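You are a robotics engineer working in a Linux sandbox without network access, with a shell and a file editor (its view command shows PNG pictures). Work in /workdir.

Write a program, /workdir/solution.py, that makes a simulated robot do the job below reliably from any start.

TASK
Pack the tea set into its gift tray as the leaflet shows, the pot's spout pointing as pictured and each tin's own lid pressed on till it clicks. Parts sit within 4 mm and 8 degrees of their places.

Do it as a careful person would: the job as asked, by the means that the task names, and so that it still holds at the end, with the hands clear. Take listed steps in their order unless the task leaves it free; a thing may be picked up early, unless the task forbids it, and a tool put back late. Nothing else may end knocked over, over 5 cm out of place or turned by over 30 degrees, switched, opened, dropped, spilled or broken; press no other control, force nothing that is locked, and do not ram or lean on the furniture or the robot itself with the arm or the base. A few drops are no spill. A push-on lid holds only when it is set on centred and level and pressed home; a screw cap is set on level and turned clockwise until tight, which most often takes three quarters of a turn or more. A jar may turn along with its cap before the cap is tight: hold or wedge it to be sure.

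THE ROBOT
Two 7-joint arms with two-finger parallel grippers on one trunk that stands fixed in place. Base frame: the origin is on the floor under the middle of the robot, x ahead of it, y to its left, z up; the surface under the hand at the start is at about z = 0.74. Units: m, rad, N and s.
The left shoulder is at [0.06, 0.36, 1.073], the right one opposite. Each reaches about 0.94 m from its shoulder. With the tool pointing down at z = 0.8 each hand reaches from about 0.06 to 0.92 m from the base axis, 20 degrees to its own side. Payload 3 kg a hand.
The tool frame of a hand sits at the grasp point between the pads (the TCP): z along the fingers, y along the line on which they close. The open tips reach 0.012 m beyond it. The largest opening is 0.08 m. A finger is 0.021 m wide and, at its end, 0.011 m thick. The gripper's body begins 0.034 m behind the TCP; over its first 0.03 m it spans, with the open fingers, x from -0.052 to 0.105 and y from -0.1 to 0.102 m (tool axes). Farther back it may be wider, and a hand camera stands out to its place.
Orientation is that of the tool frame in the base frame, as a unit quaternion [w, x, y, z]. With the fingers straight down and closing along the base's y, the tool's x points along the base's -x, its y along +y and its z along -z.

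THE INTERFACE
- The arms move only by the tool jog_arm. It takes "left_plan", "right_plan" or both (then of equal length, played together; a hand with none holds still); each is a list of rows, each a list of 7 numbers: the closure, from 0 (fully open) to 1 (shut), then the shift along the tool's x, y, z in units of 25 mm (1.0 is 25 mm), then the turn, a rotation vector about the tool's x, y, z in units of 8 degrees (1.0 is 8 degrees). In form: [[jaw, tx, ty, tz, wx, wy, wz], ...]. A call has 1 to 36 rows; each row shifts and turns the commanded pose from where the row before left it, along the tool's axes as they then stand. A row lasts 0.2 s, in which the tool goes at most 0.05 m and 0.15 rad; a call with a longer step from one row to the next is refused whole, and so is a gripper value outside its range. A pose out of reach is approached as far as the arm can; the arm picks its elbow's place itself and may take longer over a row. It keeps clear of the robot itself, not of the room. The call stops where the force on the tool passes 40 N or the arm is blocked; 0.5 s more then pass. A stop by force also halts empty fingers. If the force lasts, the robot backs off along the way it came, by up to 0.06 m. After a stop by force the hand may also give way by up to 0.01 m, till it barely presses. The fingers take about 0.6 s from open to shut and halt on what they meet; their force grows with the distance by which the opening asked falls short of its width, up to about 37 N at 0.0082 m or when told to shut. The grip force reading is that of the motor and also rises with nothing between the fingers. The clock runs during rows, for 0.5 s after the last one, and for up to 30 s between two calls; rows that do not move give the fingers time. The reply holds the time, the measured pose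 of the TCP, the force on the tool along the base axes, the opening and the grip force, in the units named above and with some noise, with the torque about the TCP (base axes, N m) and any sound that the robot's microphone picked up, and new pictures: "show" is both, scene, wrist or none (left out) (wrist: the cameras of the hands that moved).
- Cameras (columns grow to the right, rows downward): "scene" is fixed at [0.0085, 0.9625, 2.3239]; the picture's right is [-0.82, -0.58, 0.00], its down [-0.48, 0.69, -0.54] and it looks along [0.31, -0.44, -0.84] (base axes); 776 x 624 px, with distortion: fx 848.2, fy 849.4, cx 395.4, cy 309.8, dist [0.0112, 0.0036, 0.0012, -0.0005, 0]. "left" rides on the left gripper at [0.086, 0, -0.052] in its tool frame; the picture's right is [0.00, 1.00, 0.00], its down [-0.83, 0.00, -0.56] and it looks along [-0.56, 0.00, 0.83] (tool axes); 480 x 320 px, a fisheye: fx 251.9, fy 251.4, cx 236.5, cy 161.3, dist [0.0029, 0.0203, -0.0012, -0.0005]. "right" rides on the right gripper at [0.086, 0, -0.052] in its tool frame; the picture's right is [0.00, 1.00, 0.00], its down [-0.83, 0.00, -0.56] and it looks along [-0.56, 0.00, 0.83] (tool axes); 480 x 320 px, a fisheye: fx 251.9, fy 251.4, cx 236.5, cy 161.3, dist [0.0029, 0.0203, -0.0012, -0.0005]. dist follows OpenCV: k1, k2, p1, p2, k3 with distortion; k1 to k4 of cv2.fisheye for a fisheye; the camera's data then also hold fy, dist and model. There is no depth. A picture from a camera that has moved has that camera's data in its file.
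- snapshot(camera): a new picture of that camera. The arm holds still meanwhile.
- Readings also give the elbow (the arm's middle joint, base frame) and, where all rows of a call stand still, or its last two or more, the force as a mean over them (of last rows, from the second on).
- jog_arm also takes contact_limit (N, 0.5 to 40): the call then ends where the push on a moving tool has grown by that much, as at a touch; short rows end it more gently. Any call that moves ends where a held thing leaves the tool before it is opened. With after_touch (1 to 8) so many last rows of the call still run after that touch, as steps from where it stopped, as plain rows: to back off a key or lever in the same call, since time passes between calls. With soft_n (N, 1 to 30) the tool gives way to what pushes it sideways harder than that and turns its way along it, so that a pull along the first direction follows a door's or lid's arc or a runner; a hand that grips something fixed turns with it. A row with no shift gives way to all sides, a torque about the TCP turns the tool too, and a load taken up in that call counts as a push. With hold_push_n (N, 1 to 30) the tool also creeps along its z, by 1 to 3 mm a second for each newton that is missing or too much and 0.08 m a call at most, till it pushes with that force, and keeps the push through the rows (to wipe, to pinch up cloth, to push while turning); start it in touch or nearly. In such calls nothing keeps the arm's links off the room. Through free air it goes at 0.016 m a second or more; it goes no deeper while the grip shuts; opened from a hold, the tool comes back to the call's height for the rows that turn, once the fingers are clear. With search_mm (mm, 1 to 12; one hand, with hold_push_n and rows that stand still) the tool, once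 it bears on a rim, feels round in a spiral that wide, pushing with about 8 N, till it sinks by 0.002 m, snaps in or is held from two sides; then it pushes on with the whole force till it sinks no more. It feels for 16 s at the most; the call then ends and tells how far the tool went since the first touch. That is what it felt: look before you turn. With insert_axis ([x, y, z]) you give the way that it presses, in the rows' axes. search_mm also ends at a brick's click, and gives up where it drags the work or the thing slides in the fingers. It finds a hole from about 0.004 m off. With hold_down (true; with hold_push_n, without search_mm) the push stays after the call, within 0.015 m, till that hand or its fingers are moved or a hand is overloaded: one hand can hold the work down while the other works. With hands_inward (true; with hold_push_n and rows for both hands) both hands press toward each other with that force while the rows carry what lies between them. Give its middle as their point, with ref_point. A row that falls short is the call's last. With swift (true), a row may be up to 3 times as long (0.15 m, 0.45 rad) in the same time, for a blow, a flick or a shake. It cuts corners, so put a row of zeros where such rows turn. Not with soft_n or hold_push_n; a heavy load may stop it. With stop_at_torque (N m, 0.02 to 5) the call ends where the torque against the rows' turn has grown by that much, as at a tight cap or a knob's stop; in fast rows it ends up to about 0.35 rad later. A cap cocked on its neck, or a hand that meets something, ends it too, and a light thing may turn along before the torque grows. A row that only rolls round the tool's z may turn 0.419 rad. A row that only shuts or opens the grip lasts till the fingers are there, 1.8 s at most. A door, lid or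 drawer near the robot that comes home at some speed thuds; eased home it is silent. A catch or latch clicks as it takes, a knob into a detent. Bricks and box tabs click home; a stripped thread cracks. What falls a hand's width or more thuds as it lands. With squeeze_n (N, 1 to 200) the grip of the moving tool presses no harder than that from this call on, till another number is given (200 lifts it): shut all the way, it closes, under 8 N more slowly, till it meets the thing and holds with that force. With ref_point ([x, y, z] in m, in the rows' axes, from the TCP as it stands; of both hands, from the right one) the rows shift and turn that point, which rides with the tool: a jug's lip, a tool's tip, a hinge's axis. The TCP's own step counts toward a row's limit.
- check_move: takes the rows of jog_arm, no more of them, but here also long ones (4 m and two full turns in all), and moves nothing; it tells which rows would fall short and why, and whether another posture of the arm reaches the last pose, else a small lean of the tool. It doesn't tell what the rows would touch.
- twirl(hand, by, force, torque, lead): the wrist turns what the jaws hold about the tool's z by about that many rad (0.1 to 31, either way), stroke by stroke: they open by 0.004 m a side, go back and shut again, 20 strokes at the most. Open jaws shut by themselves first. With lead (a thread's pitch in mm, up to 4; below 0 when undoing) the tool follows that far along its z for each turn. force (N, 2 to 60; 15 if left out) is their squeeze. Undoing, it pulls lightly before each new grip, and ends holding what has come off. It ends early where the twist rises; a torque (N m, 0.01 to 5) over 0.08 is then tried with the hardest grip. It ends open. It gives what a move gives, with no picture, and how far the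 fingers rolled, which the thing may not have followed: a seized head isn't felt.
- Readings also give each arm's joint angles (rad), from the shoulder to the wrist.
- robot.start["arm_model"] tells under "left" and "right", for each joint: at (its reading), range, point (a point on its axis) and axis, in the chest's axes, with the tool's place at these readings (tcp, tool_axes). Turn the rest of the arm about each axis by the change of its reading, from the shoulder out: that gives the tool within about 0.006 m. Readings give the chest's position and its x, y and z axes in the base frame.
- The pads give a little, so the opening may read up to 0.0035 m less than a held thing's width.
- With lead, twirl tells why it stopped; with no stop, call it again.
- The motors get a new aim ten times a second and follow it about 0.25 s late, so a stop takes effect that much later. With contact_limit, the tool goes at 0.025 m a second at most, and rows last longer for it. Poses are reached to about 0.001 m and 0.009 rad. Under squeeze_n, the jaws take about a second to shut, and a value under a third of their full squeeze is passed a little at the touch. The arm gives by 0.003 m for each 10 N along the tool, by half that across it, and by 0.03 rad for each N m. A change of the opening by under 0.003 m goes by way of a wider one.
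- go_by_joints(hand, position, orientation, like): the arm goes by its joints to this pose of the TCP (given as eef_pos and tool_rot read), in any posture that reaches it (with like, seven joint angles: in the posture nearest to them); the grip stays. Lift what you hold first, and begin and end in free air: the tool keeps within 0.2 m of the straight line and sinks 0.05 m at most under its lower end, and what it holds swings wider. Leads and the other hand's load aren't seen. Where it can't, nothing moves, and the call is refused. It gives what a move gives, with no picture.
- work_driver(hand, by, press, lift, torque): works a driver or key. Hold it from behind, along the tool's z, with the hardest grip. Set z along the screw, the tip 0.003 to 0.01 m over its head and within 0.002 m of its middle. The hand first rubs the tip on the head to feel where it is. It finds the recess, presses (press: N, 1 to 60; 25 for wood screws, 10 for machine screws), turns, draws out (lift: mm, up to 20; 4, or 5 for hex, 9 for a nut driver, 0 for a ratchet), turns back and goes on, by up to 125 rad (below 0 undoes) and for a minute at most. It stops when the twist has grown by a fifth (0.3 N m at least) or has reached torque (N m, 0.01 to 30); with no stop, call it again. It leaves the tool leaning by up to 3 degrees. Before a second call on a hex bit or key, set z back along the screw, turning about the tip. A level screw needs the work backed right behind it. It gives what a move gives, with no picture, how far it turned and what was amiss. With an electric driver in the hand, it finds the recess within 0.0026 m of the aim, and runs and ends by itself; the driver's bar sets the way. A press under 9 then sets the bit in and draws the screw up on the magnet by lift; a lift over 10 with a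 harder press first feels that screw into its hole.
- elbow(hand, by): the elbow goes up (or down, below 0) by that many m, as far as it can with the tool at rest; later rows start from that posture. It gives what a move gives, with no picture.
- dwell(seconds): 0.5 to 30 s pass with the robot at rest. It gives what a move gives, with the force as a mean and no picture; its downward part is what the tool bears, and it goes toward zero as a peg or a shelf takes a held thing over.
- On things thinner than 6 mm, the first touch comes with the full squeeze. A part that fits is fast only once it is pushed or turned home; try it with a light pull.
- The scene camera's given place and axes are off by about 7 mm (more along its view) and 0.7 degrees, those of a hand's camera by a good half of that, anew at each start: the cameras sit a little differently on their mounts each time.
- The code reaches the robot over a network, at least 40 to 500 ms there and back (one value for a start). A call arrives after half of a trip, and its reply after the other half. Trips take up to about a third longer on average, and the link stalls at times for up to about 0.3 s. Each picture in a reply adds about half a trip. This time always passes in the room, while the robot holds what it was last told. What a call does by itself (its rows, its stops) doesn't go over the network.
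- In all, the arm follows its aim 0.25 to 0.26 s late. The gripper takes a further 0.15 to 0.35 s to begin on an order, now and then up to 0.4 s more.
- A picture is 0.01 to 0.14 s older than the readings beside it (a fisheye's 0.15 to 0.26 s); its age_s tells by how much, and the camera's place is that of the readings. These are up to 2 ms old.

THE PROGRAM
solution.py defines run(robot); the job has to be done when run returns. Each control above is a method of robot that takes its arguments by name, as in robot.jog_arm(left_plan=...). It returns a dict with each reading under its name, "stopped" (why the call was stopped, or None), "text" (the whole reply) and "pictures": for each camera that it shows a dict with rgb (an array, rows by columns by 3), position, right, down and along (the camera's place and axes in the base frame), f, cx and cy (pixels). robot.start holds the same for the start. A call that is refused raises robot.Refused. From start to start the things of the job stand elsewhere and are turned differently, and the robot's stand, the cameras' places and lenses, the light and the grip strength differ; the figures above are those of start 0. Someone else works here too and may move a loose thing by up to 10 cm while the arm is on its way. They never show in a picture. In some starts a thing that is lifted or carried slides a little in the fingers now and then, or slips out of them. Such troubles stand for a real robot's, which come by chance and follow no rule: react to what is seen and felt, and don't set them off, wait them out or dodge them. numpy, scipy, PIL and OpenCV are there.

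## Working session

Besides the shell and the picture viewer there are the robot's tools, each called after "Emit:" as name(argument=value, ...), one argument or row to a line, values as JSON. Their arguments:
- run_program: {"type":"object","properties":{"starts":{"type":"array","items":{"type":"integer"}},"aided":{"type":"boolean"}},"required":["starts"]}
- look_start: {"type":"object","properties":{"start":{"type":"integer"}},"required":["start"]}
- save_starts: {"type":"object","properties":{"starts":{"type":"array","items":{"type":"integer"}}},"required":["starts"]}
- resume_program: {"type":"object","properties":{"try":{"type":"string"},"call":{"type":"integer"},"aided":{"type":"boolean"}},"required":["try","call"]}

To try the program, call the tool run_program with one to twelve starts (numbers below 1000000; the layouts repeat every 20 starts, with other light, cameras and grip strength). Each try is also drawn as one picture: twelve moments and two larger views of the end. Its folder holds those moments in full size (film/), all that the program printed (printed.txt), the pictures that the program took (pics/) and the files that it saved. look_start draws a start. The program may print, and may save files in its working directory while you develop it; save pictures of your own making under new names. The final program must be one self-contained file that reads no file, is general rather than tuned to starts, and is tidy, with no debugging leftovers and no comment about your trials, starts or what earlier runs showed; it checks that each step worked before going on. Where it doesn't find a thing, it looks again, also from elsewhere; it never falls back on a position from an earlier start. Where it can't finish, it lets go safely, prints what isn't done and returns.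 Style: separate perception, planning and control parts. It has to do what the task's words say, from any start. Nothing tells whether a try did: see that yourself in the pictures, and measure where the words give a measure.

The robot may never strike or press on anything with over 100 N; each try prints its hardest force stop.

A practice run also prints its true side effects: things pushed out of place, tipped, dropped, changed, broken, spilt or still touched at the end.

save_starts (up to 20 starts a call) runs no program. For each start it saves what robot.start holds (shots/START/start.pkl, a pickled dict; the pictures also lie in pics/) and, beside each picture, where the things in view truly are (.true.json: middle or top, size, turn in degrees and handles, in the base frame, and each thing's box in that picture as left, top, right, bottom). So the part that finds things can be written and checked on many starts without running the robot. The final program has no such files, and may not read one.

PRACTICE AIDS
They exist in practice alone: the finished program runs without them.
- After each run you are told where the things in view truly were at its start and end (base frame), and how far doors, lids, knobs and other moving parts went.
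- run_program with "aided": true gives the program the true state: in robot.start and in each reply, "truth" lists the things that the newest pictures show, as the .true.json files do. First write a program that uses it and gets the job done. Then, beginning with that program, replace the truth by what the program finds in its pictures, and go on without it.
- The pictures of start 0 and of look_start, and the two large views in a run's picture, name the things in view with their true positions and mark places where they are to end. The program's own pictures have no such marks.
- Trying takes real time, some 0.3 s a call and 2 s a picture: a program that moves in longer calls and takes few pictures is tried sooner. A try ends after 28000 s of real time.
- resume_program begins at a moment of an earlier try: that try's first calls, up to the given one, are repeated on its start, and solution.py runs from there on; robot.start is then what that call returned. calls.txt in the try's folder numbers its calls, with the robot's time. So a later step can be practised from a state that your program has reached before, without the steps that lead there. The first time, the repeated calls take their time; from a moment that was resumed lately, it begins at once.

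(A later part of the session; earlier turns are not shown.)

```bash
cd /workdir && cat src/40_scene.py src/50_kin.py src/52_room.py
```

```text
# ======================================================================================
# Perception: the scene as a whole
# ======================================================================================

def overlapping(a, b):
    """Whether two solids claim the same room."""
    if np.linalg.norm(a.middle - b.middle) > a.shape.reach + b.shape.reach:
        return False
    shares = []
    for one, other in ((a, b), (b, a)):
        hull = other.shape.hull
        local = apply(inverse(other.pose), one.cloud[:200])
        shares.append(((local @ hull[:, :3].T + hull[:, 3]).max(1) < 0).mean())
    return max(shares) > 0.15


class Scene:
    """What is known of the table: the tray, the board, the clutter and the parts."""

    SURE, LIKELY = 0.66, 0.40  # scores

    def __init__(self, tray):
        self.tray = tray
        self.parts = leaflet_parts()
        self.board_top = tray[2, 3] - TRAY_THICKNESS
        self.table_top = self.board_top - BOARD_THICKNESS
        self.board, self.board_half = tray, TRAY_HALF
        self.plan = Plan(tray[:3, 3] + (0.12, 0, 0), np.array([0.45, 0.75]), 2 * MM)
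        self.colourful = np.zeros(self.plan.shape, bool)
        self.leaflet = np.zeros(self.plan.shape, bool)

    def known(self, but=()):
        return [part for part in self.parts if part.pose is not None and part not in but]

    def missing(self):
        return [part for part in self.parts if part.pose is None]

    def around(self, point, but=(), radius=0.13):
        return [part for part in self.known(but) if np.linalg.norm(part.middle[:2] - point[:2]) < radius]

    def goal(self, part):
        if part.base is None:
            return self.tray @ part.seat
        base = part.base.pose if part.base.packed else self.goal(part.base)
        return pose_of(self.tray[:3, :3], apply(base, part.seat[:3, 3]))

    def seated(self, part):
        """Whether a part sits in its place, with room to spare within the task's bounds."""
        miss = inverse(self.goal(part)) @ part.pose
        turned = abs(wrapped(heading_of(miss[:3, 0]), part.shape.period)) if part.shape.period else 0
        shift = apply(miss, part.shape.centre) - part.shape.centre
        return np.hypot(*shift[:2]) < 3.2 * MM and abs(shift[2]) < 3 * MM and tilt_of(miss) < 6 and turned < 6

    def on_tray(self, part):
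        return bool(within(self.tray, TRAY_HALF, part.middle))

    def ground(self, points):
        """The height of the table, the board or the tray's top under each point."""
        return np.where(within(self.tray, TRAY_HALF, points), self.tray[2, 3],
                        np.where(within(self.board, self.board_half, points), self.board_top, self.table_top))

    def clutter(self):
        """The heights of the other things on the table, taken to rise steeply from their outlines."""
        heights = 0
        for mask, highest in ((self.colourful, 0.04), (self.leaflet, 0.26)):
            depth = cv2.distanceTransform(mask.astype(np.uint8), cv2.DIST_L2, 3) * self.plan.cell
            heights = np.maximum(heights, mask * np.minimum(4 * MM + 1.5 * depth, highest))
        return heights

    def find_board(self, views):
        plan = Plan(self.tray[:3, 3], np.array([0.36, 0.63]), 3 * MM)
        colours, _ = colour_map(plan, views, self.board_top, ["board"])
        grey = cv2.morphologyEx((colours[0] > 0.4).astype(np.uint8), cv2.MORPH_OPEN, np.ones((5, 5)))
        labels, _ = ndimage.label(grey | within(self.tray, TRAY_HALF + 0.015, plan.xy))
        board = labels == labels[plan.index(self.tray[:3, 3])]
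        (x, y), size, heading = cv2.minAreaRect(plan.xy[board].astype(np.float32))
        self.board = pose_of(turn("z", heading), (x, y, self.board_top))
        self.board_half = np.array(size) / 2 + plan.cell / 2

    def find_leaflet(self, views):
        """Takes the large patch behind the board that is not the table's wood for the standing leaflet."""
        colours, weight = colour_map(self.plan, views, self.table_top, ["wood"])
        behind = (within(shifted(self.tray, self.tray[:3, 1] * 0.5), (0.35, 0.35), self.plan.xy)
                  & ~within(self.board, self.board_half + 0.06, self.plan.xy))
        patch = ndimage.binary_opening(behind & ((weight < 0.1) | (colours[0] < 0.4)), np.ones((15, 15)))
        self.leaflet = ndimage.binary_fill_holes(patch)

    def map_clutter(self, views):
        """Marks what is colourful and no known part, wherever the views show the table well."""
        masks = []
        for view in views:
            mask = np.ones(view.clear.shape, np.uint8)
            for solid in self.known():
                outline = cv2.convexHull(view.project(solid.cloud[:300]).astype(np.int32))
                cv2.fillConvexPoly(mask, outline, 0)
                cv2.polylines(mask, [outline], True, 0, int(7 * view.focal[0] * MM / (view.eye - solid.middle)[2]))
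            masks.append(mask)
        dull = ("board", "wood", "black", "brown", "cream", "white", "steel")
        colours, weight = colour_map(self.plan, views, self.table_top + 5 * MM, dull, masks)
        seen = weight > 0.25
        colourful = ndimage.binary_opening(seen & (colours.sum(0) < 0.5), np.ones((3, 3)))
        self.colourful = np.where(seen, colourful, self.colourful) & ~within(self.tray, TRAY_HALF + 0.025, self.plan.xy)
        for part in self.known():
            self.colourful[self.plan.index(part.cloud)] = False

    def track_tray(self, views):
        """Updates the poses of the tray and all that is packed in it; tells whether it is about where it was."""
        tray, share = fit_tray(views, self.tray, (10, 7, 5, 3, 2, 2), self.known(), firmness=100)
        if share > 0.5:
            self.move_tray(tray)
        return share > 0.5

    def move_tray(self, tray):
        for part in self.parts:
            if part.packed:
                part.pose = tray @ inverse(self.tray) @ part.pose
        self.tray = tray

    def leads(self, views, centre, half_size, count):
        """The shapes of the missing parts, each with the free places in a region where its colours gather."""
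        plan = Plan(centre, np.broadcast_to(half_size, 2), 3 * MM)
        colours, _ = colour_map(plan, views, self.board_top + 0.016)
        leads = []
        for shape in dict.fromkeys(part.shape for part in self.missing()):
            places = [place for place in likely_places(shape, plan, colours, 4 * count)
                      if not self.around(place, radius=0.016) and not self.leaflet[self.plan.index(place)]]
            leads += [(shape, place) for place in places[:count]]
        return leads

    def hiders(self, point, but=()):
        return [*self.around(point, but), Felt(self.tray)]

    def fit_upright(self, shape, place, views):
        ground = float(self.ground(place))
        views = best_views(views, np.r_[place[:2], ground + 0.015], 4)
        return resolve(shape, place, views, ground, self.hiders(place), "upright") if views else Solid(shape)

    def examine(self, shape, place, views, but=()):
        """The best pose of a shape near a place, whether it stands, leans or lies there."""
        ground, others = float(self.ground(place)), self.hiders(place, but)
        best = resolve(shape, place, views, ground, others, "upright")
        for stance, needed in (("leaning", 0.25 < best.score < 0.9), ("lying", best.score < self.SURE)):
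            if needed:
                fit = resolve(shape, place, views, ground, others, stance)
                if fit.score > best.score + 0.02 and tilt_of(fit.pose) > 6:
                    best = fit
        return best

    def refit(self, part, views, prior=None):
        """The part's pose fitted anew, for when it has hardly moved; the score is that of the first view."""
        if prior is None:
            prior = spread(5, 0.1 if tilt_of(part.pose) < 1 else 5, 0.7, part.pose[:3, :3])
        others = self.hiders(part.middle, but=[part])
        pose = fit_shape(part.shape, part.pose, views, (4, 3, 2, 1.5, 1.5), prior, others)
        return Solid(part.shape, pose, agreement(part.shape, pose, views[:1], others))

    def review(self, part, views, thorough):
        """Updates a part's pose from close views, or forgets it if they show that it has gone."""
        views = best_views(views, part.middle, 3)
        if len(views) < 2 and not thorough:
            return
        fits = [self.refit(part, views)]
        fits[0].score = agreement(part.shape, fits[0].pose, views, self.hiders(part.middle, but=[part]))
        if thorough or fits[0].score < self.LIKELY:
            fits.append(self.examine(part.shape, part.middle, views, but=[part]))
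        best = best_of(fits)
        part.pose, part.score = best.pose if best.score > 0.8 * self.LIKELY else None, best.score

    def fit_held(self, part, view):
        """The pose of a part in the fingers, where it may have slid or swung since it was gripped."""
        fits = []
        for reaches, shift, tilt, trust in (((3, 2, 1.5, 1.5), (1.5, 0.7, 0.7), (0.5, 1), 1.0),
                                            ((8, 6, 4, 3, 2, 1.5), (8, 1, 8), (3, 20), 0.85)):
            prior = spread(shift, tilt, 5, view.tool[:3, :3])
            pose = fit_shape(part.shape, part.pose, [view], reaches, prior)
            fits.append(Solid(part.shape, pose, trust * agreement(part.shape, pose, [view])))
        return best_of(fits)

    def assign(self, fits, least):
        """Gives the best of the fits to missing parts of their shapes."""
        for fit in sorted(fits, key=lambda fit: -fit.score):
            part = next((part for part in self.missing() if part.shape is fit.shape), None)
            if part and fit.score > least and not any(overlapping(fit, other) for other in self.known()):
                part.pose, part.score = fit.pose, fit.score

# ======================================================================================
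# Planning: reach
# ======================================================================================

DOWN = np.diag([-1.0, 1.0, -1.0])  # fingers down, closing along y, the camera on the robot's side


def attitude(heading, pitch=0.0):
    """The tool's axes at that heading; a positive pitch raises the camera's side of the hand."""
    return turn("z", heading) @ turn("y", pitch) @ DOWN


def lean_of(pose):
    """The rotation vector by which the tool leans from straight down."""
    return Rotation.from_matrix(swing(-UP, pose[:3, 2])).as_rotvec()


class Kinematics:
    """The arm's joints, for judging its reach."""

    STRETCHED = 0.47  # the elbow's angle when the arm is straight

    def __init__(self, start, hand):
        model = start["arm_model"][hand]
        chest = pose_of(np.array(start["chest axes"], float).T, start["chest position"])
        self.side = 1 if hand == "left" else -1
        self.zero = np.array(model["at"])
        self.limits = np.array(model["range"]).T
        self.points = apply(chest, np.array(model["point"]))
        self.axes = unit(np.array(model["axis"]) @ chest[:3, :3].T)
        self.tool = chest @ pose_of(Rotation.from_matrix(np.array(model["tool_axes"]).T).as_matrix(), model["tcp"])
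        self.shoulder = self.points[0]

    def bearing(self, points):
        return heading_of(points - self.shoulder)

    def roll(self, poses):
        """The hand's heading apart from its lean, unwound to lie within the travel of the last joint."""
        middle = self.bearing(poses[..., :3, 3]) - 45 * self.side
        heading = np.degrees(np.arctan2(-poses[..., 1, 0] - poses[..., 0, 1], poses[..., 1, 1] - poses[..., 0, 0]))
        return middle + wrapped(heading - middle)

    def glide(self, start, goal, fine=False):
        """Poses from start to goal along a straight line, with the hand rolling the way its joint allows."""
        lean0, lean1, roll0, roll1 = lean_of(start), lean_of(goal), self.roll(start), self.roll(goal)
        degrees = max(abs(roll1 - roll0), np.degrees(np.linalg.norm(lean1 - lean0)))
        count = 1 + int(degrees / 8 + np.linalg.norm((goal - start)[:3, 3]) / 0.015 if fine else degrees / 36)
        return [pose_of(Rotation.from_rotvec(lean0 + t * (lean1 - lean0)).as_matrix()
                        @ attitude(roll0 + t * (roll1 - roll0)), start[:3, 3] + t * (goal[:3, 3] - start[:3, 3]))
                for t in np.arange(1, count + 1) / count]

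    def forward(self, joints):
        """For rows of joint angles: the tool's axes and place, and each joint's axis and a point on it."""
        rotation, shift = np.tile(np.eye(3), (len(joints), 1, 1)), np.zeros((len(joints), 3))
        axes, points = [], []
        for axis, point, angle in zip(self.axes, self.points, (joints - self.zero).T[..., None, None]):
            axes.append(rotation @ axis)
            points.append(rotation @ point + shift)
            cross = np.array([[0, -axis[2], axis[1]], [axis[2], 0, -axis[0]], [-axis[1], axis[0], 0]])
            rotation = rotation @ (np.eye(3) + np.sin(angle) * cross + (1 - np.cos(angle)) * (cross @ cross))
            shift = points[-1] - rotation @ point
        return rotation @ self.tool[:3, :3], rotation @ self.tool[:3, 3] + shift, np.stack(axes, 1), np.stack(points, 1)

    def solve(self, poses):
        """For each pose, with the elbow up: the angle (rad) that the tightest joint has left, or -1 out of reach."""
        poses = np.asarray(poses)
        bearing = np.radians(self.bearing(poses[:, :3, 3]))
        joints = np.tile([0, 0.4, 0, 1.9, 0, 0.85, 0], (len(poses), 1))
        joints[:, 0] = -self.side * bearing
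        joints[:, 6] = self.side * (np.radians(self.roll(poses)) - bearing)
        ease = np.array([1, 1, 0.4, 1, 1, 1, 1])
        left = np.arange(len(poses))
        for _ in range(25):
            rotations, places, axes, points = self.forward(joints[left])
            spin = np.cross(rotations, poses[left, :3, :3], axis=1).sum(-1) / 2
            miss = np.c_[poses[left, :3, 3] - places, 0.3 * spin]
            columns = np.dstack([np.cross(axes, places[:, None] - points), 0.3 * axes]) * ease[:, None]
            gram = columns.transpose(0, 2, 1) @ columns + 2e-4 * np.eye(6)
            step = (columns @ np.linalg.solve(gram, miss[..., None]))[..., 0] * ease
            joints[left] += step / np.maximum(1, abs(step).max(1, keepdims=True) / 0.35)
            joints[:, 3] = np.maximum(joints[:, 3], self.STRETCHED)
            left = left[np.linalg.norm(miss, axis=1) > 2 * MM]
            if not len(left):
                break
        spare = np.minimum(joints - self.limits[0], self.limits[1] - joints)
        spare[:, 3] = np.minimum(spare[:, 3], joints[:, 3] - self.STRETCHED)
        spare[:, 5] = np.minimum(spare[:, 5], joints[:, 5])
        spare[left] = -1.0
        return spare.min(1)

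    def reaches(self, point):
        """Whether the hand gets to a point with its fingers down."""
        return self.solve([pose_of(attitude(self.bearing(point)), point)])[0] > 0.1


# ======================================================================================
# Planning: room for the hand
# ======================================================================================

def skin(boxes, spacing):
    """Points all over the surfaces of boxes."""
    points = []
    for low, high in boxes:
        axes = [np.linspace(a, b, 1 + int(np.ceil((b - a) / spacing))) for a, b in zip(low, high)]
        grid = np.stack(np.meshgrid(*axes), -1).reshape(-1, 3)
        points.append(grid[(np.isclose(grid, low) | np.isclose(grid, high)).any(1)])
    return np.concatenate(points).astype(np.float32)


PALM_SKIN = np.r_[skin(PALM_BOXES[[0, 3, 4]], 12 * MM), skin(PALM_BOXES[1:3], 18 * MM)]
FINGER_SKIN = skin(finger_boxes(0), 5.5 * MM)
FINGER_SIDES = np.repeat([1, -1], len(FINGER_SKIN) // 2)[:, None] * np.float32([0, 0.5, 0])


def hand_points(tools, openings):
    """Points on the fingers and on the rest of the hand, for each of a number of tool poses."""
    tools = np.asarray(tools, np.float32)
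    fingers = FINGER_SKIN + np.float32(openings).reshape(-1, 1, 1) * FINGER_SIDES
    return [points @ tools[:, :3, :3].transpose(0, 2, 1) + tools[:, None, :3, 3] for points in (fingers, PALM_SKIN)]


class Terrain:
    """The heights of the ground and of all that stands on it, widened by each of a few margins."""

    MARGINS = (2, 4, 6, 10, 20)  # mm

    def __init__(self, scene, solids):
        self.plan = scene.plan
        heights = (scene.ground(self.plan.xy) + scene.clutter()).astype(np.float32)
        for solid in solids:
            points = apply(solid.pose, solid.shape.points)
            np.maximum.at(heights, self.plan.index(points), points[:, 2])
        self.heights = {}
        for margin in self.MARGINS:
            size = 1 + 2 * round(margin * MM / self.plan.cell)
            self.heights[margin] = cv2.dilate(heights, cv2.getStructuringElement(cv2.MORPH_ELLIPSE, (size, size)))

    def headroom(self, points, margin):
        """The least height of each set of points over whatever lies within the margin of them."""
        return (points[..., 2] - self.heights[margin][self.plan.index(points)]).min(-1)

    def room(self, tools, openings):
        """For each tool pose, the widest margin (mm) that the fingers keep to their sides; 0 if the hand touches."""
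        room = np.zeros(len(tools))
        for first in range(0, len(tools), 500):
            batch = slice(first, first + 500)
            fingers, palm = hand_points(tools[batch], openings[batch])
            clear = self.headroom(palm, 6) > 3 * MM
            for margin in self.MARGINS[:-1]:
                clear &= self.headroom(fingers, margin) > MM
                room[batch][clear] = margin
        return room

    def rise(self, tools, opening, load=None, margin=20, clearance=12 * MM):
        """How far each tool pose must rise for the hand, and the points that it holds, to pass over everything."""
        points = hand_points(tools, opening)
        if load is not None:
            points.append(np.array([apply(tool, load) for tool in tools]))
        return clearance - np.min([self.headroom(group, margin) for group in points], axis=0)

    def route(self, body, start, goal, opening, load=None):
        """The legs of a way from start to goal: straight up, across above everything, and straight down."""
        way = np.array([start, *body.glide(start, goal, fine=True)])
        cruise = (way[:, 2, 3] + self.rise(way, opening, load)).max()
        first, last = (shifted(pose, UP * max(cruise - pose[2, 3], 0)) for pose in (start, goal))
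        return [first], body.glide(first, last), [goal]
```

```bash
cd /workdir && cat src/55_moves.py src/70_arm.py
```

```text
# ======================================================================================
# Planning: moves
# ======================================================================================

MOST_LEAN, MOST_ROLL = 62, 13  # degrees from straight down, and of the closing line from level
FINGER_GAP = 3 * MM  # the least by which each open finger stands off a part


@dataclass
class Move:
    """One hand takes a part and sets it down at the target pose."""
    part: Part
    hand: str
    held: np.ndarray  # the part's pose in the tool frame
    width: float
    gaps: tuple  # how far each finger stands off, when taking and when leaving
    target: np.ndarray
    final: bool  # whether the target is the part's place in the tray


def slant_costs(tools):
    """A cost that grows as the hand leans and as its closing line leaves the level; infinite past the bounds."""
    lean = np.degrees(np.arccos(np.clip(-tools[..., 2, 2], -1, 1)))
    roll = np.degrees(np.arcsin(np.clip(abs(tools[..., 2, 1]), 0, 1)))
    return np.where((lean < MOST_LEAN) & (roll < MOST_ROLL), lean / 12 + roll / 3, np.inf)


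def room_costs(room):
    return np.where(room > 0, np.interp(room, (2, 4, 6, 10), (3, 1.2, 0.5, 0)), np.inf)


def reach_costs(body, tools):
    """A cost that grows as a joint nears its limit, at the poses or on the way down to them."""
    spare = body.solve(np.r_[tools, pose_of(position=0.06 * UP) @ tools]).reshape(2, -1).min(0)
    return np.where(spare > 0.04, np.interp(spare, (0.04, 0.15, 0.4), (4, 1.5, 0)), np.inf)


def grasp_attitudes(shape, pose):
    """Tool axes, in the shape's frame, that close across its axis; for a shape with flat ends also along it."""
    tilted = tilt_of(pose) > 3
    level = heading_of(np.cross(UP, pose[2, :3])) % 10 if tilted else 0
    headings = (0, 180) if shape.long else np.arange(0, 360, 10) + level
    pitches = np.arange(-180, 180, 5) if tilted else (0, -10, 10, -20, 20, -30, 30, 45)
    across = Rotation.from_euler("ZY", list(itertools.product(headings, pitches)), degrees=True).as_matrix() @ DOWN
    ends = list(itertools.product(headings, (-90, 90)))
    along = Rotation.from_euler("ZX", ends, degrees=True).as_matrix() @ DOWN
    return [rotations[np.isfinite(slant_costs(pose[:3, :3] @ rotations))] for rotations in (across, along)]


def grasps_of(shape, pose):
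    """The grasps that suit a shape at that pose: tool poses in the shape's frame, their widths and their costs."""
    across, along = grasp_attitudes(shape, pose)
    kinds = [(across, *grip) for grip in shape.grips] + [(along, shape.height / 2, 5 * MM)] * shape.flat_ends
    tools, widths, costs = [], [], []
    for rank, (rotations, height, depth) in enumerate(kinds):
        x, y, z = np.moveaxis((shape.cloud - height * UP).astype(np.float32) @ rotations.astype(np.float32), -1, 0)
        swept = (abs(x) < 11.5 * MM) & (z < 12.5 * MM - depth)
        bearing = swept & (abs(x) < 6 * MM) & (abs(z) < 4 * MM)
        near, far = (y * swept).max(1), (-y * swept).max(1)
        good = ((np.maximum(near, far) < (abs(y) * bearing).max(1) + 1.5 * MM) & (abs(near - far) < 1.5 * MM)
                & (z.min(1) + depth > -31 * MM) & (near + far < OPENING - 4 * FINGER_GAP))
        tools += [pose_of(rotation, height * UP - depth * rotation[:, 2]) for rotation in rotations[good]]
        widths.append((near + far)[good])
        costs.append(rank + abs(rotations[good, 2, 0]))
    return np.reshape(tools, (-1, 4, 4)), np.concatenate(widths), np.concatenate(costs)


def distinct(poses):
    """The indices of the different poses, and for each pose its number among those."""
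    keys = poses[:, :3].round(4).reshape(-1, 12) @ np.sqrt(np.arange(2, 14))
    return np.unique(keys.round(9), return_index=True, return_inverse=True)[1:]


class Planner:
    """Chooses the next move: straight into the tray if it can, else by way of a free spot on the board."""

    def __init__(self, scene, bodies):
        self.scene, self.bodies = scene, bodies
        self.hand = None  # the one that is out over the table

    def takes(self, part, terrain):
        """The grasps for which there is room where the part lies, with their widths, costs and margins."""
        grasps, widths, costs = grasps_of(part.shape, part.pose)
        cloud = part.cloud
        sag = 0 if self.scene.on_tray(part) else np.clip((cloud[:, 2] - self.scene.ground(cloud)).min(), -3 * MM, 3 * MM)
        tools = shifted(part.pose, -sag * UP) @ grasps
        room = terrain.room(tools, widths + 2 * FINGER_GAP)
        costs = costs + slant_costs(tools) + room_costs(room)
        return [values[room > 0] for values in (grasps, widths, costs, room)]

    def best_move(self, part, targets, penalties, final):
        """The cheapest pairing of a grasp and a target for which there is room and reach at both ends."""
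        terrain = Terrain(self.scene, self.scene.known(but=[part]))
        grasps, widths, costs, rooms = self.takes(part, terrain)
        if not len(grasps) or not len(targets):
            return None
        taking, leaving = part.pose @ grasps, targets[:, None] @ grasps
        turning = 1 - (leaving[..., :3, 0] * taking[:, :3, 0]).sum(-1)
        pairs = penalties[:, None] + costs + slant_costs(leaving) + 0.2 * turning
        order = np.argsort(pairs, axis=None)[:min(np.isfinite(pairs).sum(), 30000)]
        for first in range(0, len(order), 3000):
            target, grasp = np.unravel_index(order[first:first + 3000], pairs.shape)
            index, back = distinct(leaving[target, grasp])
            room = terrain.room(leaving[target, grasp][index], widths[grasp][index] + 2 * FINGER_GAP)[back]
            total = pairs[target, grasp] + room_costs(room)
            fitting = np.argsort(total)[:(room > 0).sum()]
            for group in np.split(fitting, [300]):
                hand, best = self.best_reach(taking[grasp[group]], leaving[target[group], grasp[group]], total[group])
                if hand:
                    k = group[best]
                    gaps = [FINGER_GAP + (margin - 2) * MM / 2 for margin in (rooms[grasp[k]], room[k])]
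                    return Move(part, hand, inverse(grasps[grasp[k]]), widths[grasp[k]], gaps, targets[target[k]], final)
        return None

    def best_reach(self, taking, leaving, costs):
        """The hand and the index of the pair of tool poses that cost least with reach counted in, or Nones."""
        best, least = (None, None), np.inf
        if len(costs):
            tools = np.r_[taking, leaving]
            index, back = distinct(tools)
            for hand, body in self.bodies.items():
                total = costs + reach_costs(body, tools[index])[back].reshape(2, -1).sum(0) + 0.8 * (hand != self.hand)
                if total.min() < least:
                    best, least = (hand, total.argmin()), total.min()
        return best

    def into_tray(self, part):
        goal = self.scene.goal(part)
        if any(overlapping(Solid(part.shape, goal), other) for other in self.scene.known(but=[part, part.base])):
            return None
        targets = np.array([spun(goal, angle) for angle in range(0, 360, part.shape.period or 10)])
        return self.best_move(part, targets, np.zeros(len(targets)), final=True)

    def free_spots(self, part, shun):
        """Places on the board that have room, and that a hand which can pack the part reaches; with their costs."""
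        scene, plan = self.scene, self.scene.plan
        heights = Terrain(scene, scene.known(but=[part])).heights[2]
        level = abs(heights - scene.board_top) < MM
        inset, clear = (cv2.distanceTransform(mask.astype(np.uint8), cv2.DIST_L2, 3) * plan.cell
                        for mask in (level, heights < scene.board_top + MM))
        goal = scene.goal(part)[:3, 3]
        costs = 50 * np.clip(0.08 - clear, 0, None) + 3 * np.linalg.norm(plan.xy - goal[:2], axis=-1)
        costs[inset < np.hypot(*part.shape.cloud[:, :2].T).max() + 12 * MM] = np.inf
        for point in shun:
            costs += 60 * np.clip(0.12 - np.linalg.norm(plan.xy - point[:2], axis=-1), 0, None)
        packers = [body for body in self.bodies.values() if body.reaches(goal + 0.03 * UP)]
        spots = []
        while len(spots) < 20 and np.isfinite(costs.min()):
            cost, spot = costs.min(), np.r_[plan.xy.reshape(-1, 2)[costs.argmin()], scene.board_top]
            costs[np.linalg.norm(plan.xy - spot[:2], axis=-1) < 0.035] = np.inf
            if any(body.reaches(spot + 0.03 * UP) for body in packers):
                spots.append((spot, cost))
        return spots

    def onto_board(self, part, shun=()):
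        """A move that leaves a part at a free spot, upright or at least more nearly so."""
        tilt, up = tilt_of(part.pose), part.pose[2, :3]
        axis = unit(np.cross(UP, up)) if tilt > 1 else np.array([1.0, 0.0, 0.0])
        leans = [(0, 0)] + [(lean, lean / 5) for lean in (12, 24, 60, 90, 105) if lean < tilt - 35]
        leans += [(tilt, 30)] * int(tilt > 45)
        wanted = heading_of(self.scene.goal(part)[:3, 0])
        targets, penalties = [], []
        for spot, cost in self.free_spots(part, shun):
            for (lean, penalty), angle in itertools.product(leans, range(-180, 180, 20)):
                rotation = turn("z", wanted + angle) @ turn(axis, -lean)
                lowest = ((part.shape.cloud - part.shape.centre) @ rotation[2]).min()
                targets.append(placed(part.shape, rotation, spot - lowest * UP))
                penalties.append(cost + penalty + abs(wrapped(angle, part.shape.period or 1)) / 90)
        return self.best_move(part, np.array(targets), np.array(penalties), final=False)

    def hemmed_in_by(self, part):
        """A part beside the tray that could no longer be taken once this one is packed, if there is one."""
        packed = [other for other in self.scene.parts if other.packed]
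        coming = Solid(part.shape, self.scene.goal(part))
        near = [other for other in self.scene.around(coming.middle, [part, *packed], 0.16)]
        if near:
            before, after = Terrain(self.scene, packed), Terrain(self.scene, [*packed, coming])
            for other in near:
                if not len(self.takes(other, after)[0]) and len(self.takes(other, before)[0]):
                    return other
        return None

    def next_move(self, part):
        """The move that brings a part nearer to being packed, which may be to clear another out of its way."""
        goal = self.scene.goal(part)[:3, 3]
        later = self.hemmed_in_by(part)
        move = later and self.onto_board(later, shun=[goal, later.middle]) or self.into_tray(part)
        neighbours = [other for point in (goal, part.middle) for other in self.scene.around(point, but=[part])
                      if not other.packed]
        neighbours.sort(key=lambda other: min(np.linalg.norm(other.middle - point) for point in (goal, part.middle)))
        if move is None and not any(self.scene.on_tray(other) for other in neighbours):
            move = self.onto_board(part, shun=[part.middle] if tilt_of(part.pose) < 10 else [])
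        for other in neighbours:
            move = move or self.onto_board(other, shun=[goal, part.middle])
        return move

# ======================================================================================
# Control: the arms
# ======================================================================================

class Setback(Exception):
    """A step that did not go as planned; the job goes on from a fresh look."""


class Slipped(Setback):
    pass


class Bumped(Setback):
    pass


class OutOfReach(Setback):
    pass


class Arm:
    """Moves one hand along poses and keeps its latest readings."""

    SHIFT_UNIT, TURN_UNIT, MOST_ROWS = 0.025, np.radians(8), 36
    FAST, LADEN, CAREFUL, SLOW, CREEP = 0.045, 0.03, 0.012, 0.003, 0.0012  # metres per row

    def __init__(self, robot, hand):
        self.robot, self.hand = robot, hand
        self.reply = robot.start
        self.jaw = 0.0
        self.body = Kinematics(robot.start, hand)
        self.camera = Camera(inverse(self.pose) @ given_pose(robot.start["pictures"][hand]))

    def reading(self, name):
        return self.reply[f"{self.hand}_{name}"]

    @property
    def pose(self):
        w, x, y, z = self.reading("tool_rot")
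        return pose_of(Rotation.from_quat([x, y, z, w]).as_matrix(), self.reading("eef_pos"))

    @property
    def width(self):
        return self.reading("grip_width")

    def _rows(self, path, stride, start=None, swivel=0.13):
        rows, here = [], self.pose if start is None else start
        for goal in path:
            rotation, shift = here[:3, :3], goal[:3, 3] - here[:3, 3]
            spin = Rotation.from_matrix(rotation.T @ goal[:3, :3]).as_rotvec()
            count = int(np.ceil(max(np.linalg.norm(shift) / stride, np.linalg.norm(spin) / swivel) - 1e-6))
            for _ in range(count):
                rows.append([self.jaw, *rotation.T @ shift / count / self.SHIFT_UNIT, *spin / count / self.TURN_UNIT])
                rotation = rotation @ Rotation.from_rotvec(spin / count).as_matrix()
            here = goal
        return [[float(value) for value in row] for row in rows]

    def _still(self, count):
        return [[float(self.jaw), 0.0, 0.0, 0.0, 0.0, 0.0, 0.0]] * count

    def _play(self, rows, **options):
        """Runs the rows. Returns whether they ended at a touch, and raises a Setback on any other stop."""
        for first in range(0, len(rows), self.MOST_ROWS):
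            try:
                self.reply = self.robot.jog_arm(**{f"{self.hand}_plan": rows[first:first + self.MOST_ROWS]}, **options)
            except self.robot.Refused as refusal:
                raise OutOfReach(str(refusal)) from refusal
            reason = self.reply["stopped"]
            if reason is None:
                continue
            if "as much as was asked" in reason:
                return True
            raise (Slipped if "left the tool" in reason else Bumped)(reason.split(";")[0])
        return False

    def can_follow(self, path):
        rows = self._rows(path, stride=1.0, swivel=1.0) + self._still(1)
        try:
            text = self.robot.check_move(**{f"{self.hand}_plan": rows})["text"]
        except self.robot.Refused:
            return False
        return "fall short" not in text

    def follow(self, *legs, settle=2):
        """Moves along legs, each a list of poses with its stride, pausing between them so as to cut no corner."""
        rows, here = [], self.pose
        for path, stride in legs:
            leg, here = self._rows(path, stride, here), path[-1]
            rows += self._still(1 if rows and leg else 0) + leg
        self._play(rows + self._still(settle))
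        miss = inverse(here) @ self.pose
        if np.linalg.norm(miss[:3, 3]) > 0.012 or Rotation.from_matrix(miss[:3, :3]).magnitude() > 0.08:
            raise OutOfReach(f"the {self.hand} hand fell short of its aim")

    def adjust(self, goal, tolerance=0.8 * MM):
        """Brings the hand to a pose close by, taking up the play of its joints."""
        for _ in range(3):
            miss = inverse(goal) @ self.pose
            if np.linalg.norm(miss[:3, 3]) < tolerance and Rotation.from_matrix(miss[:3, :3]).magnitude() < 0.015:
                return
            self.follow(([goal], self.CAREFUL), settle=1)

    def feel(self, goal, stride=CREEP, force=3.0):
        """Moves slowly towards a pose; tells whether it touched something on the way."""
        return self._play(self._rows([goal], stride), contact_limit=force)

    def open_to(self, width, wait=False):
        self.jaw = float(np.clip(1 - width / OPENING, 0, 1))
        if wait:
            self._play(self._still(3))

    def grip(self, force):
        self.jaw = 1.0
        self._play(self._still(3), squeeze_n=force)

    def push(self, force, search=None):
        """Presses along the fingers with that force, feeling round for a seat if asked; tells whether it clicked."""
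        self._play(self._still(12), hold_push_n=force, **({"search_mm": search} if search else {}))
        return "click" in self.reply["text"]

    def look(self):
        return View(self.robot.snapshot(camera=self.hand)["pictures"][self.hand], self.camera, self.width)


class Rig:
    """Both arms: one works over the table while the other waits at the side."""

    def __init__(self, robot):
        self.arms = {hand: Arm(robot, hand) for hand in HANDS}
        self.out = set(HANDS)
        self.arm = self.arms["left"]
        self.scene = None

    def use(self, hand):
        for other in self.out - {hand}:
            self.park(other)
        self.arm, self.out = self.arms[hand], {hand}
        return self.arm

    def park(self, hand):
        self.arm = self.arms[hand]
        side = self.arm.body.side
        self.travel(pose_of(attitude(30 * side), (0.32, 0.7 * side, 1.1)), settle=0)
        self.out.discard(hand)

    def terrain(self, but=()):
        return Terrain(self.scene, self.scene.known(but))

    def route(self, goal, move=None):
        """The legs of a free way to a pose, for the empty hand or for one that carries out a move."""
        arm = self.arm
        if self.scene is None:
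            return [(arm.body.glide(arm.pose, goal), arm.FAST)]
        load = apply(move.held, move.part.shape.cloud[:300]) if move else None
        up, across, down = self.terrain([move.part] if move else []).route(arm.body, arm.pose, goal, arm.width, load)
        return [(up, arm.CAREFUL), (across, arm.LADEN if move else arm.FAST), (down, arm.CAREFUL)]

    def travel(self, goal, move=None, settle=2):
        legs = self.route(goal, move)
        if not self.arm.can_follow([pose for path, _ in legs for pose in path]):
            raise OutOfReach(f"the {self.arm.hand} hand has no way to {goal[:3, 3].round(2)}")
        self.arm.follow(*legs, settle=settle)

    def look_at(self, point, distance, heading, pitch):
        """A view of a point from that distance, or from as much higher as the hand needs; None if out of reach."""
        arm, rotation = self.arm, attitude(heading, pitch)
        mount = arm.camera.mount
        pose = pose_of(rotation, point - rotation @ (mount[:3, 3] + distance * mount[:3, 2]))
        if self.scene:
            pose = shifted(pose, UP * max(self.terrain().rise([pose], OPENING)[0], 0))
        if arm.body.solve([pose])[0] < 0.08:
            return None
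        if arm.jaw < 1:
            arm.open_to(OPENING)
        try:
            self.travel(pose)
        except OutOfReach:
            return None
        return arm.look()
```

```bash
cd /workdir && cat src/80_scout.py src/85_job.py dev_tail.py
```

```text
# ======================================================================================
# Control: looking around
# ======================================================================================

class Scout:
    """Takes the hand cameras to where they can tell what the scene still lacks."""

    def __init__(self, rig):
        self.rig, self.scene = rig, None

    def survey(self):
        """Finds the tray, calibrates both cameras on it, and finds everything around it."""
        rig = self.rig
        rig.use("left")
        tray, views = self.find_tray((0.5, y, TRAY_TOP) for y in (0.25, 0.0, 0.5, -0.25))
        centre = tray[:3, 3] + (0.08, -0.04, 0)
        for hand in HANDS:
            rig.use(hand)
            views += self.calibrate(tray)
            views += self.scan(centre, (0.23, 0.55), 0.27, [hand])
        scene = self.scene
        scene.find_board(views)
        scene.find_leaflet(views)
        self.find(views, centre, (0.36, 0.66))
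        scene.map_clutter(views)
        self.search_table()
        return scene

    def find_tray(self, lookouts):
        """Looks down at one place after another till the tray shows; returns its pose and the views."""
        views = []
        for point in lookouts:
            views += filter(None, [self.rig.look_at(np.array(point), 0.41, 0, 15)])
            tray = spot_tray(views, TRAY_TOP) if len(views) > 1 else None
            if tray is not None:
                tray, share = fit_tray(views, tray, (10, 6, 4, 3))
                if share > 0.3:
                    return tray, views
        raise Setback("the tray is nowhere to be seen")

    def calibrate(self, tray):
        """Measures how the camera of the hand in use sits on its mount, from views of the tray from all round."""
        arm = self.rig.arm
        side = arm.body.side
        point = tray[:3, 3] + (0, 0.08 * side, 0)
        views, share = [], 0
        for looks in (((0.18, 0, -5), (0.22, 60, 10), (0.24, -60, 25), (0.2, -125, 5)),
                      ((0.25, -90, 10), (0.2, -30, 0), (0.25, 30, 20))):
            views += filter(None, [self.rig.look_at(point, far, heading * side, pitch) for far, heading, pitch in looks])
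            if len(views) > 2:
                tray, share = fit_tray(views, tray, (14, 10, 7, 5, 3, 2, 2, 1.5), calibrate=True)
            if share > 0.7:
                arm.camera.grey = board_grey(views, tray)
                self.scene = self.rig.scene = self.scene or Scene(tray)
                return views
        raise Setback(f"the {arm.hand} camera could not be calibrated")

    def nearer_hand(self, point):
        return "left" if point[1] > self.scene.tray[1, 3] - 0.04 else "right"

    def scan(self, centre, half_size, height, hands=HANDS):
        """Views that cover a region from that height."""
        counts = np.maximum(np.round(2 * np.array(half_size) / (height * np.array([0.9, 0.7]))), (1, 2)).astype(int)
        xs, ys = (centre[i] + half_size[i] * ((2 * np.arange(n) + 1) / n - 1) for i, n in enumerate(counts))
        points = [np.array([x, y, self.scene.board_top]) for i, x in enumerate(xs) for y in ys[::(-1) ** i]]
        views = []
        for hand in sorted(hands, key=lambda hand: hand not in self.rig.out):
            for point in (point for point in points if self.nearer_hand(point) == hand):
                self.rig.use(hand)
                tries = (self.rig.look_at(point, height / 0.95, 0, pitch) for pitch in (15, -5, 35))
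                views += itertools.islice(filter(None, tries), 1)
        return views

    def close_views(self, point, hand=None):
        """Two close views of a point from different sides."""
        hand = hand or self.nearer_hand(point)
        views = []
        for hand in (hand, *(other for other in HANDS if other != hand)):
            arm = self.rig.use(hand)
            bearing = arm.body.bearing(point)
            first = 1 if arm.body.roll(arm.pose) > bearing else -1
            for side in (first, -first):
                looks = ((0.16, 45, 0), (0.16, 70, 5), (0.17, 30, -10), (0.17, 110, 10), (0.2, 20, -15))
                tries = (self.rig.look_at(point, far, bearing + side * heading, pitch) for far, heading, pitch in looks)
                views += itertools.islice(filter(None, tries), 1)
            if len(views) > 1:
                break
        return views

    def find(self, views, centre, half_size):
        """Finds the missing parts in a region: plain cases in the given views, the others from close by."""
        scene = self.scene
        leads = [(scene.fit_upright(shape, place, views), place) for shape, place in scene.leads(views, centre, half_size, 4)]
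        scene.assign([fit for fit, _ in leads], scene.SURE)
        doubtful, visited = [], []
        for lead, place in sorted(leads, key=lambda lead: -lead[0].score):
            lacking = sum(part.shape is lead.shape for part in scene.missing())
            rivals = sum(fit.shape is lead.shape and fit.score > max(0.5, 2 * lead.score) for fit in doubtful)
            fresh = all(np.linalg.norm(place - earlier) > 0.03 for earlier in visited)
            if lacking > rivals and fresh and not scene.around(place, radius=0.02):
                visited.append(place)
                close = self.close_views(np.r_[place, scene.ground(place) + 0.015])
                fits = [scene.examine(shape, spot, close) for shape, spot in scene.leads(close, place, 0.04, 1)] if close else []
                scene.assign(fits, scene.SURE)
                doubtful += fits
        scene.assign(doubtful, scene.LIKELY)

    def search_table(self):
        """Goes over the whole table, more closely than before, if a part is missing."""
        centre, half_size = self.scene.tray[:3, 3] + (0.08, -0.04, 0), (0.3, 0.65)
        if self.scene.missing():
            self.find(self.scan(centre, half_size, 0.21), centre, half_size)

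    def find_again(self, place):
        """Looks for parts that have gone from a place: round about it, and failing that everywhere."""
        views = self.scan(place, (0.12, 0.12), 0.24)
        self.find(views, place, 0.18)
        self.scene.map_clutter(views)
        self.search_table()

    def inspect(self, part, hand=None):
        """Measures a part from close by and checks on its neighbours. Returns the views, or None if any has gone."""
        scene, place = self.scene, part.middle
        views = self.close_views(place, hand)
        if not views:
            raise OutOfReach(f"no camera gets near the {part.name}")
        if scene.on_tray(part):
            scene.track_tray(views)
        for other in [part, *scene.around(place, but=[part], radius=0.11)]:
            if not other.packed or other is part:
                scene.review(other, views, thorough=other is part)
        if scene.missing():
            self.find_again(place)
            return None
        scene.map_clutter(views)
        return views

    def follow_tray(self):
        """Finds the tray again after it was moved."""
        centre = self.scene.tray[:3, 3]
        tray, _ = self.find_tray(centre + (0, y, 0) for y in (0.1, -0.1, 0.3, -0.3))
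        self.scene.move_tray(tray)


# ======================================================================================
# Control: the job
# ======================================================================================

class Packer:
    """Packs the parts one by one, checking each step and starting it afresh where it failed."""

    SQUEEZE, LID_SQUEEZE, LID_PUSH = 15, 30, 20  # N
    MOST_TRIES = 9

    def __init__(self, robot):
        self.rig = Rig(robot)
        self.scout = Scout(self.rig)
        self.scene = self.planner = None
        self.carried = None  # the move whose part is in the hand

    def run(self):
        self.scene = self.scout.survey()
        self.planner = Planner(self.scene, {hand: arm.body for hand, arm in self.rig.arms.items()})
        tries = dict.fromkeys(self.scene.parts, 0)
        for _ in range(3):
            for part in self.scene.parts:
                while not part.packed and tries[part] < self.MOST_TRIES and (part.base is None or part.base.packed):
                    tries[part] += 1
                    try:
                        self.advance(part)
                    except Setback as setback:
                        print(f"{part.name}: {setback}")
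                        self.recover()
            if self.check_tray():
                break

    def plan(self, part):
        self.planner.hand = self.rig.arm.hand
        return self.planner.next_move(part)

    def advance(self, part):
        """Makes one move towards packing a part."""
        if part.pose is None:
            self.scout.search_table()
        if part.pose is None:
            raise Setback("it is nowhere to be seen")
        move = self.plan(part)
        subject = move.part if move else part
        views = self.scout.inspect(subject, move and move.hand)
        if views is None:
            raise Setback("things have been moved")
        if self.scene.seated(part) and not part.clicks:
            part.packed = True
            return
        move = self.plan(part)
        if move is None:
            raise Setback("no hand can take it")
        if move.part is not subject:
            views = self.scout.inspect(move.part, move.hand)
            move = views and self.plan(part)
            if not move:
                raise Setback("things have been moved")
        self.take(move, views)
        self.deliver(move)

    def take(self, move, views):
        """Hovers over the part, has a last look at it, goes down round it and grips it."""
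        rig, part = self.rig, move.part
        arm, opening = rig.use(move.hand), move.width + 2 * move.gaps[0]
        arm.open_to(opening)
        grasp = part.pose @ inverse(move.held)
        top = part.cloud[:, 2].max() + 0.02 - grasp[2, 3]
        lift = UP * max(top, 0.028, rig.terrain().rise([grasp], opening, margin=6, clearance=6 * MM)[0])
        rig.travel(shifted(grasp, lift))
        fit = self.scene.refit(part, [arm.look(), *views])
        if fit.score < 0.3:
            raise Setback("it is no longer where it was")
        part.pose = fit.pose
        grasp = part.pose @ inverse(move.held)
        arm.adjust(shifted(grasp, lift), tolerance=1.5 * MM)
        if arm.feel(grasp, arm.SLOW):
            if arm.pose[2, 3] - grasp[2, 3] > 3 * MM:
                raise Bumped("the fingers met something on their way down")
            arm.follow(([shifted(arm.pose, MM * UP)], arm.CAREFUL), settle=0)
        tool = arm.pose
        arm.grip(self.LID_SQUEEZE if part.clicks else self.SQUEEZE)
        if not -5 * MM < arm.width - move.width < 3 * MM:
            arm.open_to(opening, wait=True)
            raise Setback("the fingers did not close on it as they should")
        move.held = shifted(move.held, (inverse(tool) @ grasp)[:3, 3] * (1, 0, 1))
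        self.carried, part.packed = move, False

    def hover(self, move):
        """The tool's pose for setting the part down, and how far above that it is still clear of everything."""
        tool = move.target @ inverse(move.held)
        load = apply(move.held, move.part.shape.cloud[:300])
        rise = self.rig.terrain([move.part]).rise([tool], move.width, load, margin=6, clearance=7 * MM)[0]
        return tool, UP * rise

    def sight(self, move):
        """Measures, in one picture, how the part sits in the fingers and where its place is."""
        scene, part, arm = self.scene, move.part, self.rig.arm
        view = arm.look()
        part.pose = view.tool @ move.held
        fit = scene.fit_held(part, view)
        if fit.score < 0.2:
            raise Setback("it cannot be made out in the fingers")
        part.pose, move.held = fit.pose, inverse(view.tool) @ fit.pose
        if move.final:
            spin = inverse(scene.goal(part)) @ move.target
            if not scene.track_tray([view]):
                print("tray not tracked")
            if part.base:
                fit = scene.refit(part.base, [view], spread((2, 2, 0.3), 0.1, 1))
                if fit.score > 0.3:
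                    part.base.pose = fit.pose
            move.target = scene.goal(part) @ spin

    def deliver(self, move):
        """Carries the part to its target, lowers it till it bears there, and lets go."""
        rig, part, arm = self.rig, move.part, self.rig.arm
        tool, lift = self.hover(move)
        rig.travel(shifted(tool, lift), move)
        for _ in range(3):
            for _ in range(3):
                self.sight(move)
                before, (tool, lift) = arm.pose, self.hover(move)
                arm.adjust(shifted(tool, lift))
                if np.linalg.norm((arm.pose - before)[:2, 3]) < 4 * MM:
                    break
            touched = arm.feel(shifted(tool, -5 * MM * UP))
            above = arm.pose[2, 3] - tool[2, 3]
            if part.clicks and move.final and touched:
                part.clicked = arm.push(self.LID_PUSH, search=3)
                break
            if touched and above < 4 * MM:
                break
            arm.follow(([shifted(tool, lift)], arm.CAREFUL))
        else:
            raise Setback("it does not go down into its place")
        self.let_go(move)
        if move.final:
            view = arm.look()
            self.scene.track_tray([view])
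            fit = self.scene.refit(part, [view], spread((3, 3, 1), 1, 5))
            part.pose = fit.pose
            part.packed = fit.score > 0.3 and self.scene.seated(part)

    def let_go(self, move):
        """Opens the fingers a little and draws them straight up, clear of the part."""
        arm, part = self.rig.arm, move.part
        part.pose = arm.pose @ move.held
        arm.open_to(move.width + 2 * move.gaps[1], wait=True)
        self.carried = None
        arm.follow(([shifted(arm.pose, 0.045 * UP)], arm.CAREFUL / 2))

    def recover(self):
        """After a setback: puts down what the hand still holds, and draws it clear."""
        arm, move = self.rig.arm, self.carried
        self.carried = None
        if move and arm.width > move.width - 5 * MM:
            raise SystemExit("holding")
        if move:
            move.part.pose = None
            arm.open_to(OPENING / 2)
        arm.follow(([shifted(arm.pose, 0.04 * UP)], arm.CAREFUL))
        if move:
            self.scout.find_again(arm.pose[:3, 3])

    def check_tray(self):
        return True

    def finish(self):
        """Takes the hands away and prints what is not done."""
        for hand in list(self.rig.out):
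            self.rig.park(hand)
        undone = [part.name for part in (self.scene.parts if self.scene else leaflet_parts()) if not part.packed]
        print("Not packed: " + ", ".join(undone) if undone else "The tea set is packed.")


def run(robot):
    packer = Packer(robot)
    try:
        packer.run()
    except Setback as setback:
        print(f"Stopping: {setback}")
    packer.finish()


# ---- development logging (not part of the final program)
import pickle, time, traceback
LOG=dict(views=[],events=[],text=[]); SHEET=[]; T0=time.time(); DEV={}
TN={'pot':'small clay pot','lid of the pot':'small clay pot lid','jug':'cream sharing jug','scoop':'bamboo leaf scoop','tortoise':'clay tortoise',**{f'{c} tin':f'small {c} tin' for c in('red','green','black')},**{f'lid of the {c} tin':f'{c} tin lid' for c in('red','green','black')}}
def tname(p): return TN.get(p.name) or p.name.split('(')[1][:-1]+' tasting cup'
def short(p): return p.name.replace('lid of the ','L-').replace(' tin','T').replace(' ','')[:8]
def say(*a): LOG['text'].append('%4.0f '%(time.time()-T0)+' '.join(map(str,a)))
def mm(v): return '('+','.join('%.1f'%x for x in np.ravel(v)/MM)+')'
def vs_truth(p,pose,view):
    tt=[t for t in (getattr(view,'truth',None) or []) if t['name']==tname(p)]
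    if not tt or pose is None: return ''
    m=apply(pose,p.shape.centre); t=min(tt,key=lambda t:np.linalg.norm(m-t['centre']))
    return 'err%s tilt %.0f/%.0f'%(mm(m-t['centre']),tilt_of(pose),t.get('tilt',0))+(' yaw %.0f'%wrapped(heading_of(pose[:3,0])-t['yaw'],p.shape.period) if p.shape.period else '')
def crop(v,solids,point,label,half=.05,size=200):
    c=v.project(point); r=half*v.focal[0]/np.linalg.norm(v.eye-point); k=size/2/r
    M=np.array([[k,0,size/2-k*c[0]],[0,k,size/2-k*c[1]]])
    im=np.clip(cv2.warpAffine(v.balanced*130,M,(size,size),flags=cv2.INTER_CUBIC),0,255).astype(np.uint8)
    for s in solids:
        if s.pose is None: continue
        p=s.shape.outline(apply(inverse(s.pose),v.eye))[0]
        for a in (v.project(apply(s.pose,p))@M[:,:2].T+M[:,2])[::2]: cv2.circle(im,tuple(int(round(x)) for x in a),0,(0,255,255),-1)
    cv2.putText(im,label,(2,12),0,.42,(255,255,0),1); SHEET.append(im)
def state(sc): return dict(tray=sc.tray,poses=[p.pose for p in sc.parts],packed=[p.packed for p in sc.parts])
def wrap(cls,name):
    def deco(f):
        old=getattr(cls,name); setattr(cls,name,lambda self,*a,**k:f(old,self,*a,**k))
    return deco
@wrap(Arm,'look')
def _(old,self):
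    r=self.robot.snapshot(camera=self.hand); pic=r['pictures'][self.hand]; v=View(pic,self.camera,self.width); v.truth=r.get('truth'); v.id=len(LOG['views']); DEV['view']=v
    LOG['views'].append(dict(pic={**pic,'rgb':cv2.imencode('.png',np.asarray(pic['rgb']))[1]},hand=self.hand,width=self.width,truth=v.truth,pose=self.pose)); return v
@wrap(Arm,'_play')
def _(old,self,rows,**o):
    try: return old(self,rows,**o)
    finally:
        r=self.reply; extra=[l for l in r.get('text','').split('\n') if any(w in l for w in('sound','click','thud','felt','search'))]
        if extra or 'hold_push_n' in o or (r.get('stopped') and 'as much as' not in r['stopped']): say('   reply',o,r.get('stopped'),extra,'F',self.reading('force'),'z %.1f w %.1f'%(self.pose[2,3]/MM,self.width/MM))
        if 'hold_push_n' in o: LOG['events'].append(dict(kind='push',text=r['text'],keys={k:v for k,v in r.items() if k not in('pictures','truth','text')}))
@wrap(Arm,'feel')
def _(old,self,goal,*a,**k):
    t=old(self,goal,*a,**k); say('   feel touched',t,'miss',mm((self.pose-goal)[:3,3]),'F',self.reading('force')); return t
@wrap(Arm,'grip')
def _(old,self,f):
    old(self,f); say('   grip w %.1f f %.1f'%(self.width/MM,self.reading('grasp_force')))
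def fitlog(kind):
    def f(old,self,part,views,*a,**k):
        vs=views if isinstance(views,list) else [views]; before=part.pose; st=state(self); r=old(self,part,views,*a,**k); res=part if r is None else r
        LOG['events'].append(dict(kind=kind,part=self.parts.index(part),views=[v.id for v in vs],state=st,pose=res.pose,score=res.score,args=a,kw=k))
        if kind=='review' and not k.get('thorough') and res.pose is not None: return r
        if kind=='refit' and DEV.get('inreview'): return r
        d=mm(apply(res.pose,part.shape.centre)-apply(before,part.shape.centre)) if res.pose is not None else 'GONE'
        say('  ',kind,short(part),'v%d %.2f moved'%(vs[0].id,res.score),d,'tilt %.0f'%tilt_of(res.pose) if res.pose is not None else '',vs_truth(part,res.pose,vs[0]))
        if len(SHEET)<200: crop(vs[0],[res],apply(before,part.shape.centre),'%s %s %.2f v%d'%(kind[:4],short(part),res.score,vs[0].id))
        return r
    return f
wrap(Scene,'refit')(fitlog('refit')); wrap(Scene,'fit_held')(fitlog('held'))
@wrap(Scene,'review')
def _(old,self,*a,**k):
    DEV['inreview']=1
    try: return old(self,*a,**k)
    finally: DEV['inreview']=0
wrap(Scene,'review')(fitlog('review'))
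@wrap(Scene,'examine')
def _(old,self,shape,place,views,but=()):
    st=state(self); r=old(self,shape,place,views,but); p=next(p for p in self.parts if p.shape is shape)
    LOG['events'].append(dict(kind='examine',part=self.parts.index(p),views=[v.id for v in views],state=st,place=place,but=[self.parts.index(b) for b in but],pose=r.pose,score=r.score))
    if not DEV.get('inreview'): say('   examine',short(p),'v%d'%views[0].id,np.round(place[:2],2),'%.2f'%r.score,'' if r.pose is None else 'tilt %.0f'%tilt_of(r.pose),vs_truth(p,r.pose,views[0]))
    return r
@wrap(Scene,'track_tray')
def _(old,self,views):
    t=self.tray; st=state(self); ok=old(self,views); LOG['events'].append(dict(kind='track',views=[v.id for v in views],state=st,tray=self.tray,ok=ok))
    say('   track v%d'%views[0].id,ok,mm((self.tray-t)[:3,3]),'yaw %.1f'%heading_of(self.tray[:3,0])); return ok
@wrap(Scene,'seated')
def _(old,self,part):
    ok=old(self,part); m=inverse(self.goal(part))@part.pose
    if np.linalg.norm(m[:3,3])<.03: say('   seated',short(part),ok,mm(m[:3,3]),'tilt %.1f yaw %.1f'%(tilt_of(m),wrapped(heading_of(m[:3,0]),part.shape.period or 1)))
    return ok
@wrap(Scout,'survey')
def _(old,self):
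    sc=old(self); say('survey',sc.tray[:3,3].round(4),len(LOG['views']),'views;',' '.join('%s %.2f%s'%(short(p),p.score,'' if p.pose is not None and tilt_of(p.pose)<3 else '!' if p.pose is None else ' t%.0f'%tilt_of(p.pose)) for p in sc.parts))
    LOG['survey']=dict(state(sc),board=sc.board,board_half=sc.board_half,colourful=sc.colourful,leaflet=sc.leaflet); return sc
@wrap(Packer,'advance')
def _(old,self,part):
    say('== advance',short(part))
    try: return old(self,part)
    except Setback as e: say('   SETBACK',type(e).__name__,e); raise
@wrap(Packer,'take')
def _(old,self,m,views):
    a,b=m.part.pose@inverse(m.held),m.target@inverse(m.held)
    say('   move',short(m.part),m.hand,'final' if m.final else 'SPOT '+str(m.target[:2,3].round(2)),'from',m.part.middle[:2].round(2),'pitch %.0f>%.0f head %.0f>%.0f w %.1f gaps'%(*[np.sign(x[2,0])*(180-tilt_of(x)) for x in(a,b)],*[heading_of(-x[:3,0]) for x in(a,b)],m.width/MM),mm(m.gaps))
    return old(self,m,views)
@wrap(Packer,'run')
def _(old,self):
    DEV['packer']=self; return old(self)
_run=run
def run(robot):
    try: _run(robot)
    except BaseException: print(traceback.format_exc()[-900:]); say(traceback.format_exc())
    p=DEV['packer']; LOG['cameras']={h:(a.camera.mount,a.camera.error,a.camera.grey) for h,a in p.rig.arms.items()}; LOG['start']={k:v for k,v in robot.start.items() if k!='pictures'}
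    if p.scene: LOG['end']=state(p.scene)
    say('end: cpu %.0f s, %d views'%(time.process_time(),len(LOG['views']))); print(LOG['text'][-1])
    open('dev.txt','w').write('\n'.join(LOG['text'])+'\n'); pickle.dump(LOG,open('log.pkl','wb'))
    for k in range(0,len(SHEET),48):
        S=SHEET[k:k+48]; S+=[S[0]*0]*(-len(S)%8); cv2.imwrite('sheet%d.png'%(k//48),np.vstack([np.hstack(S[i:i+8]) for i in range(0,len(S),8)])[...,::-1])
```

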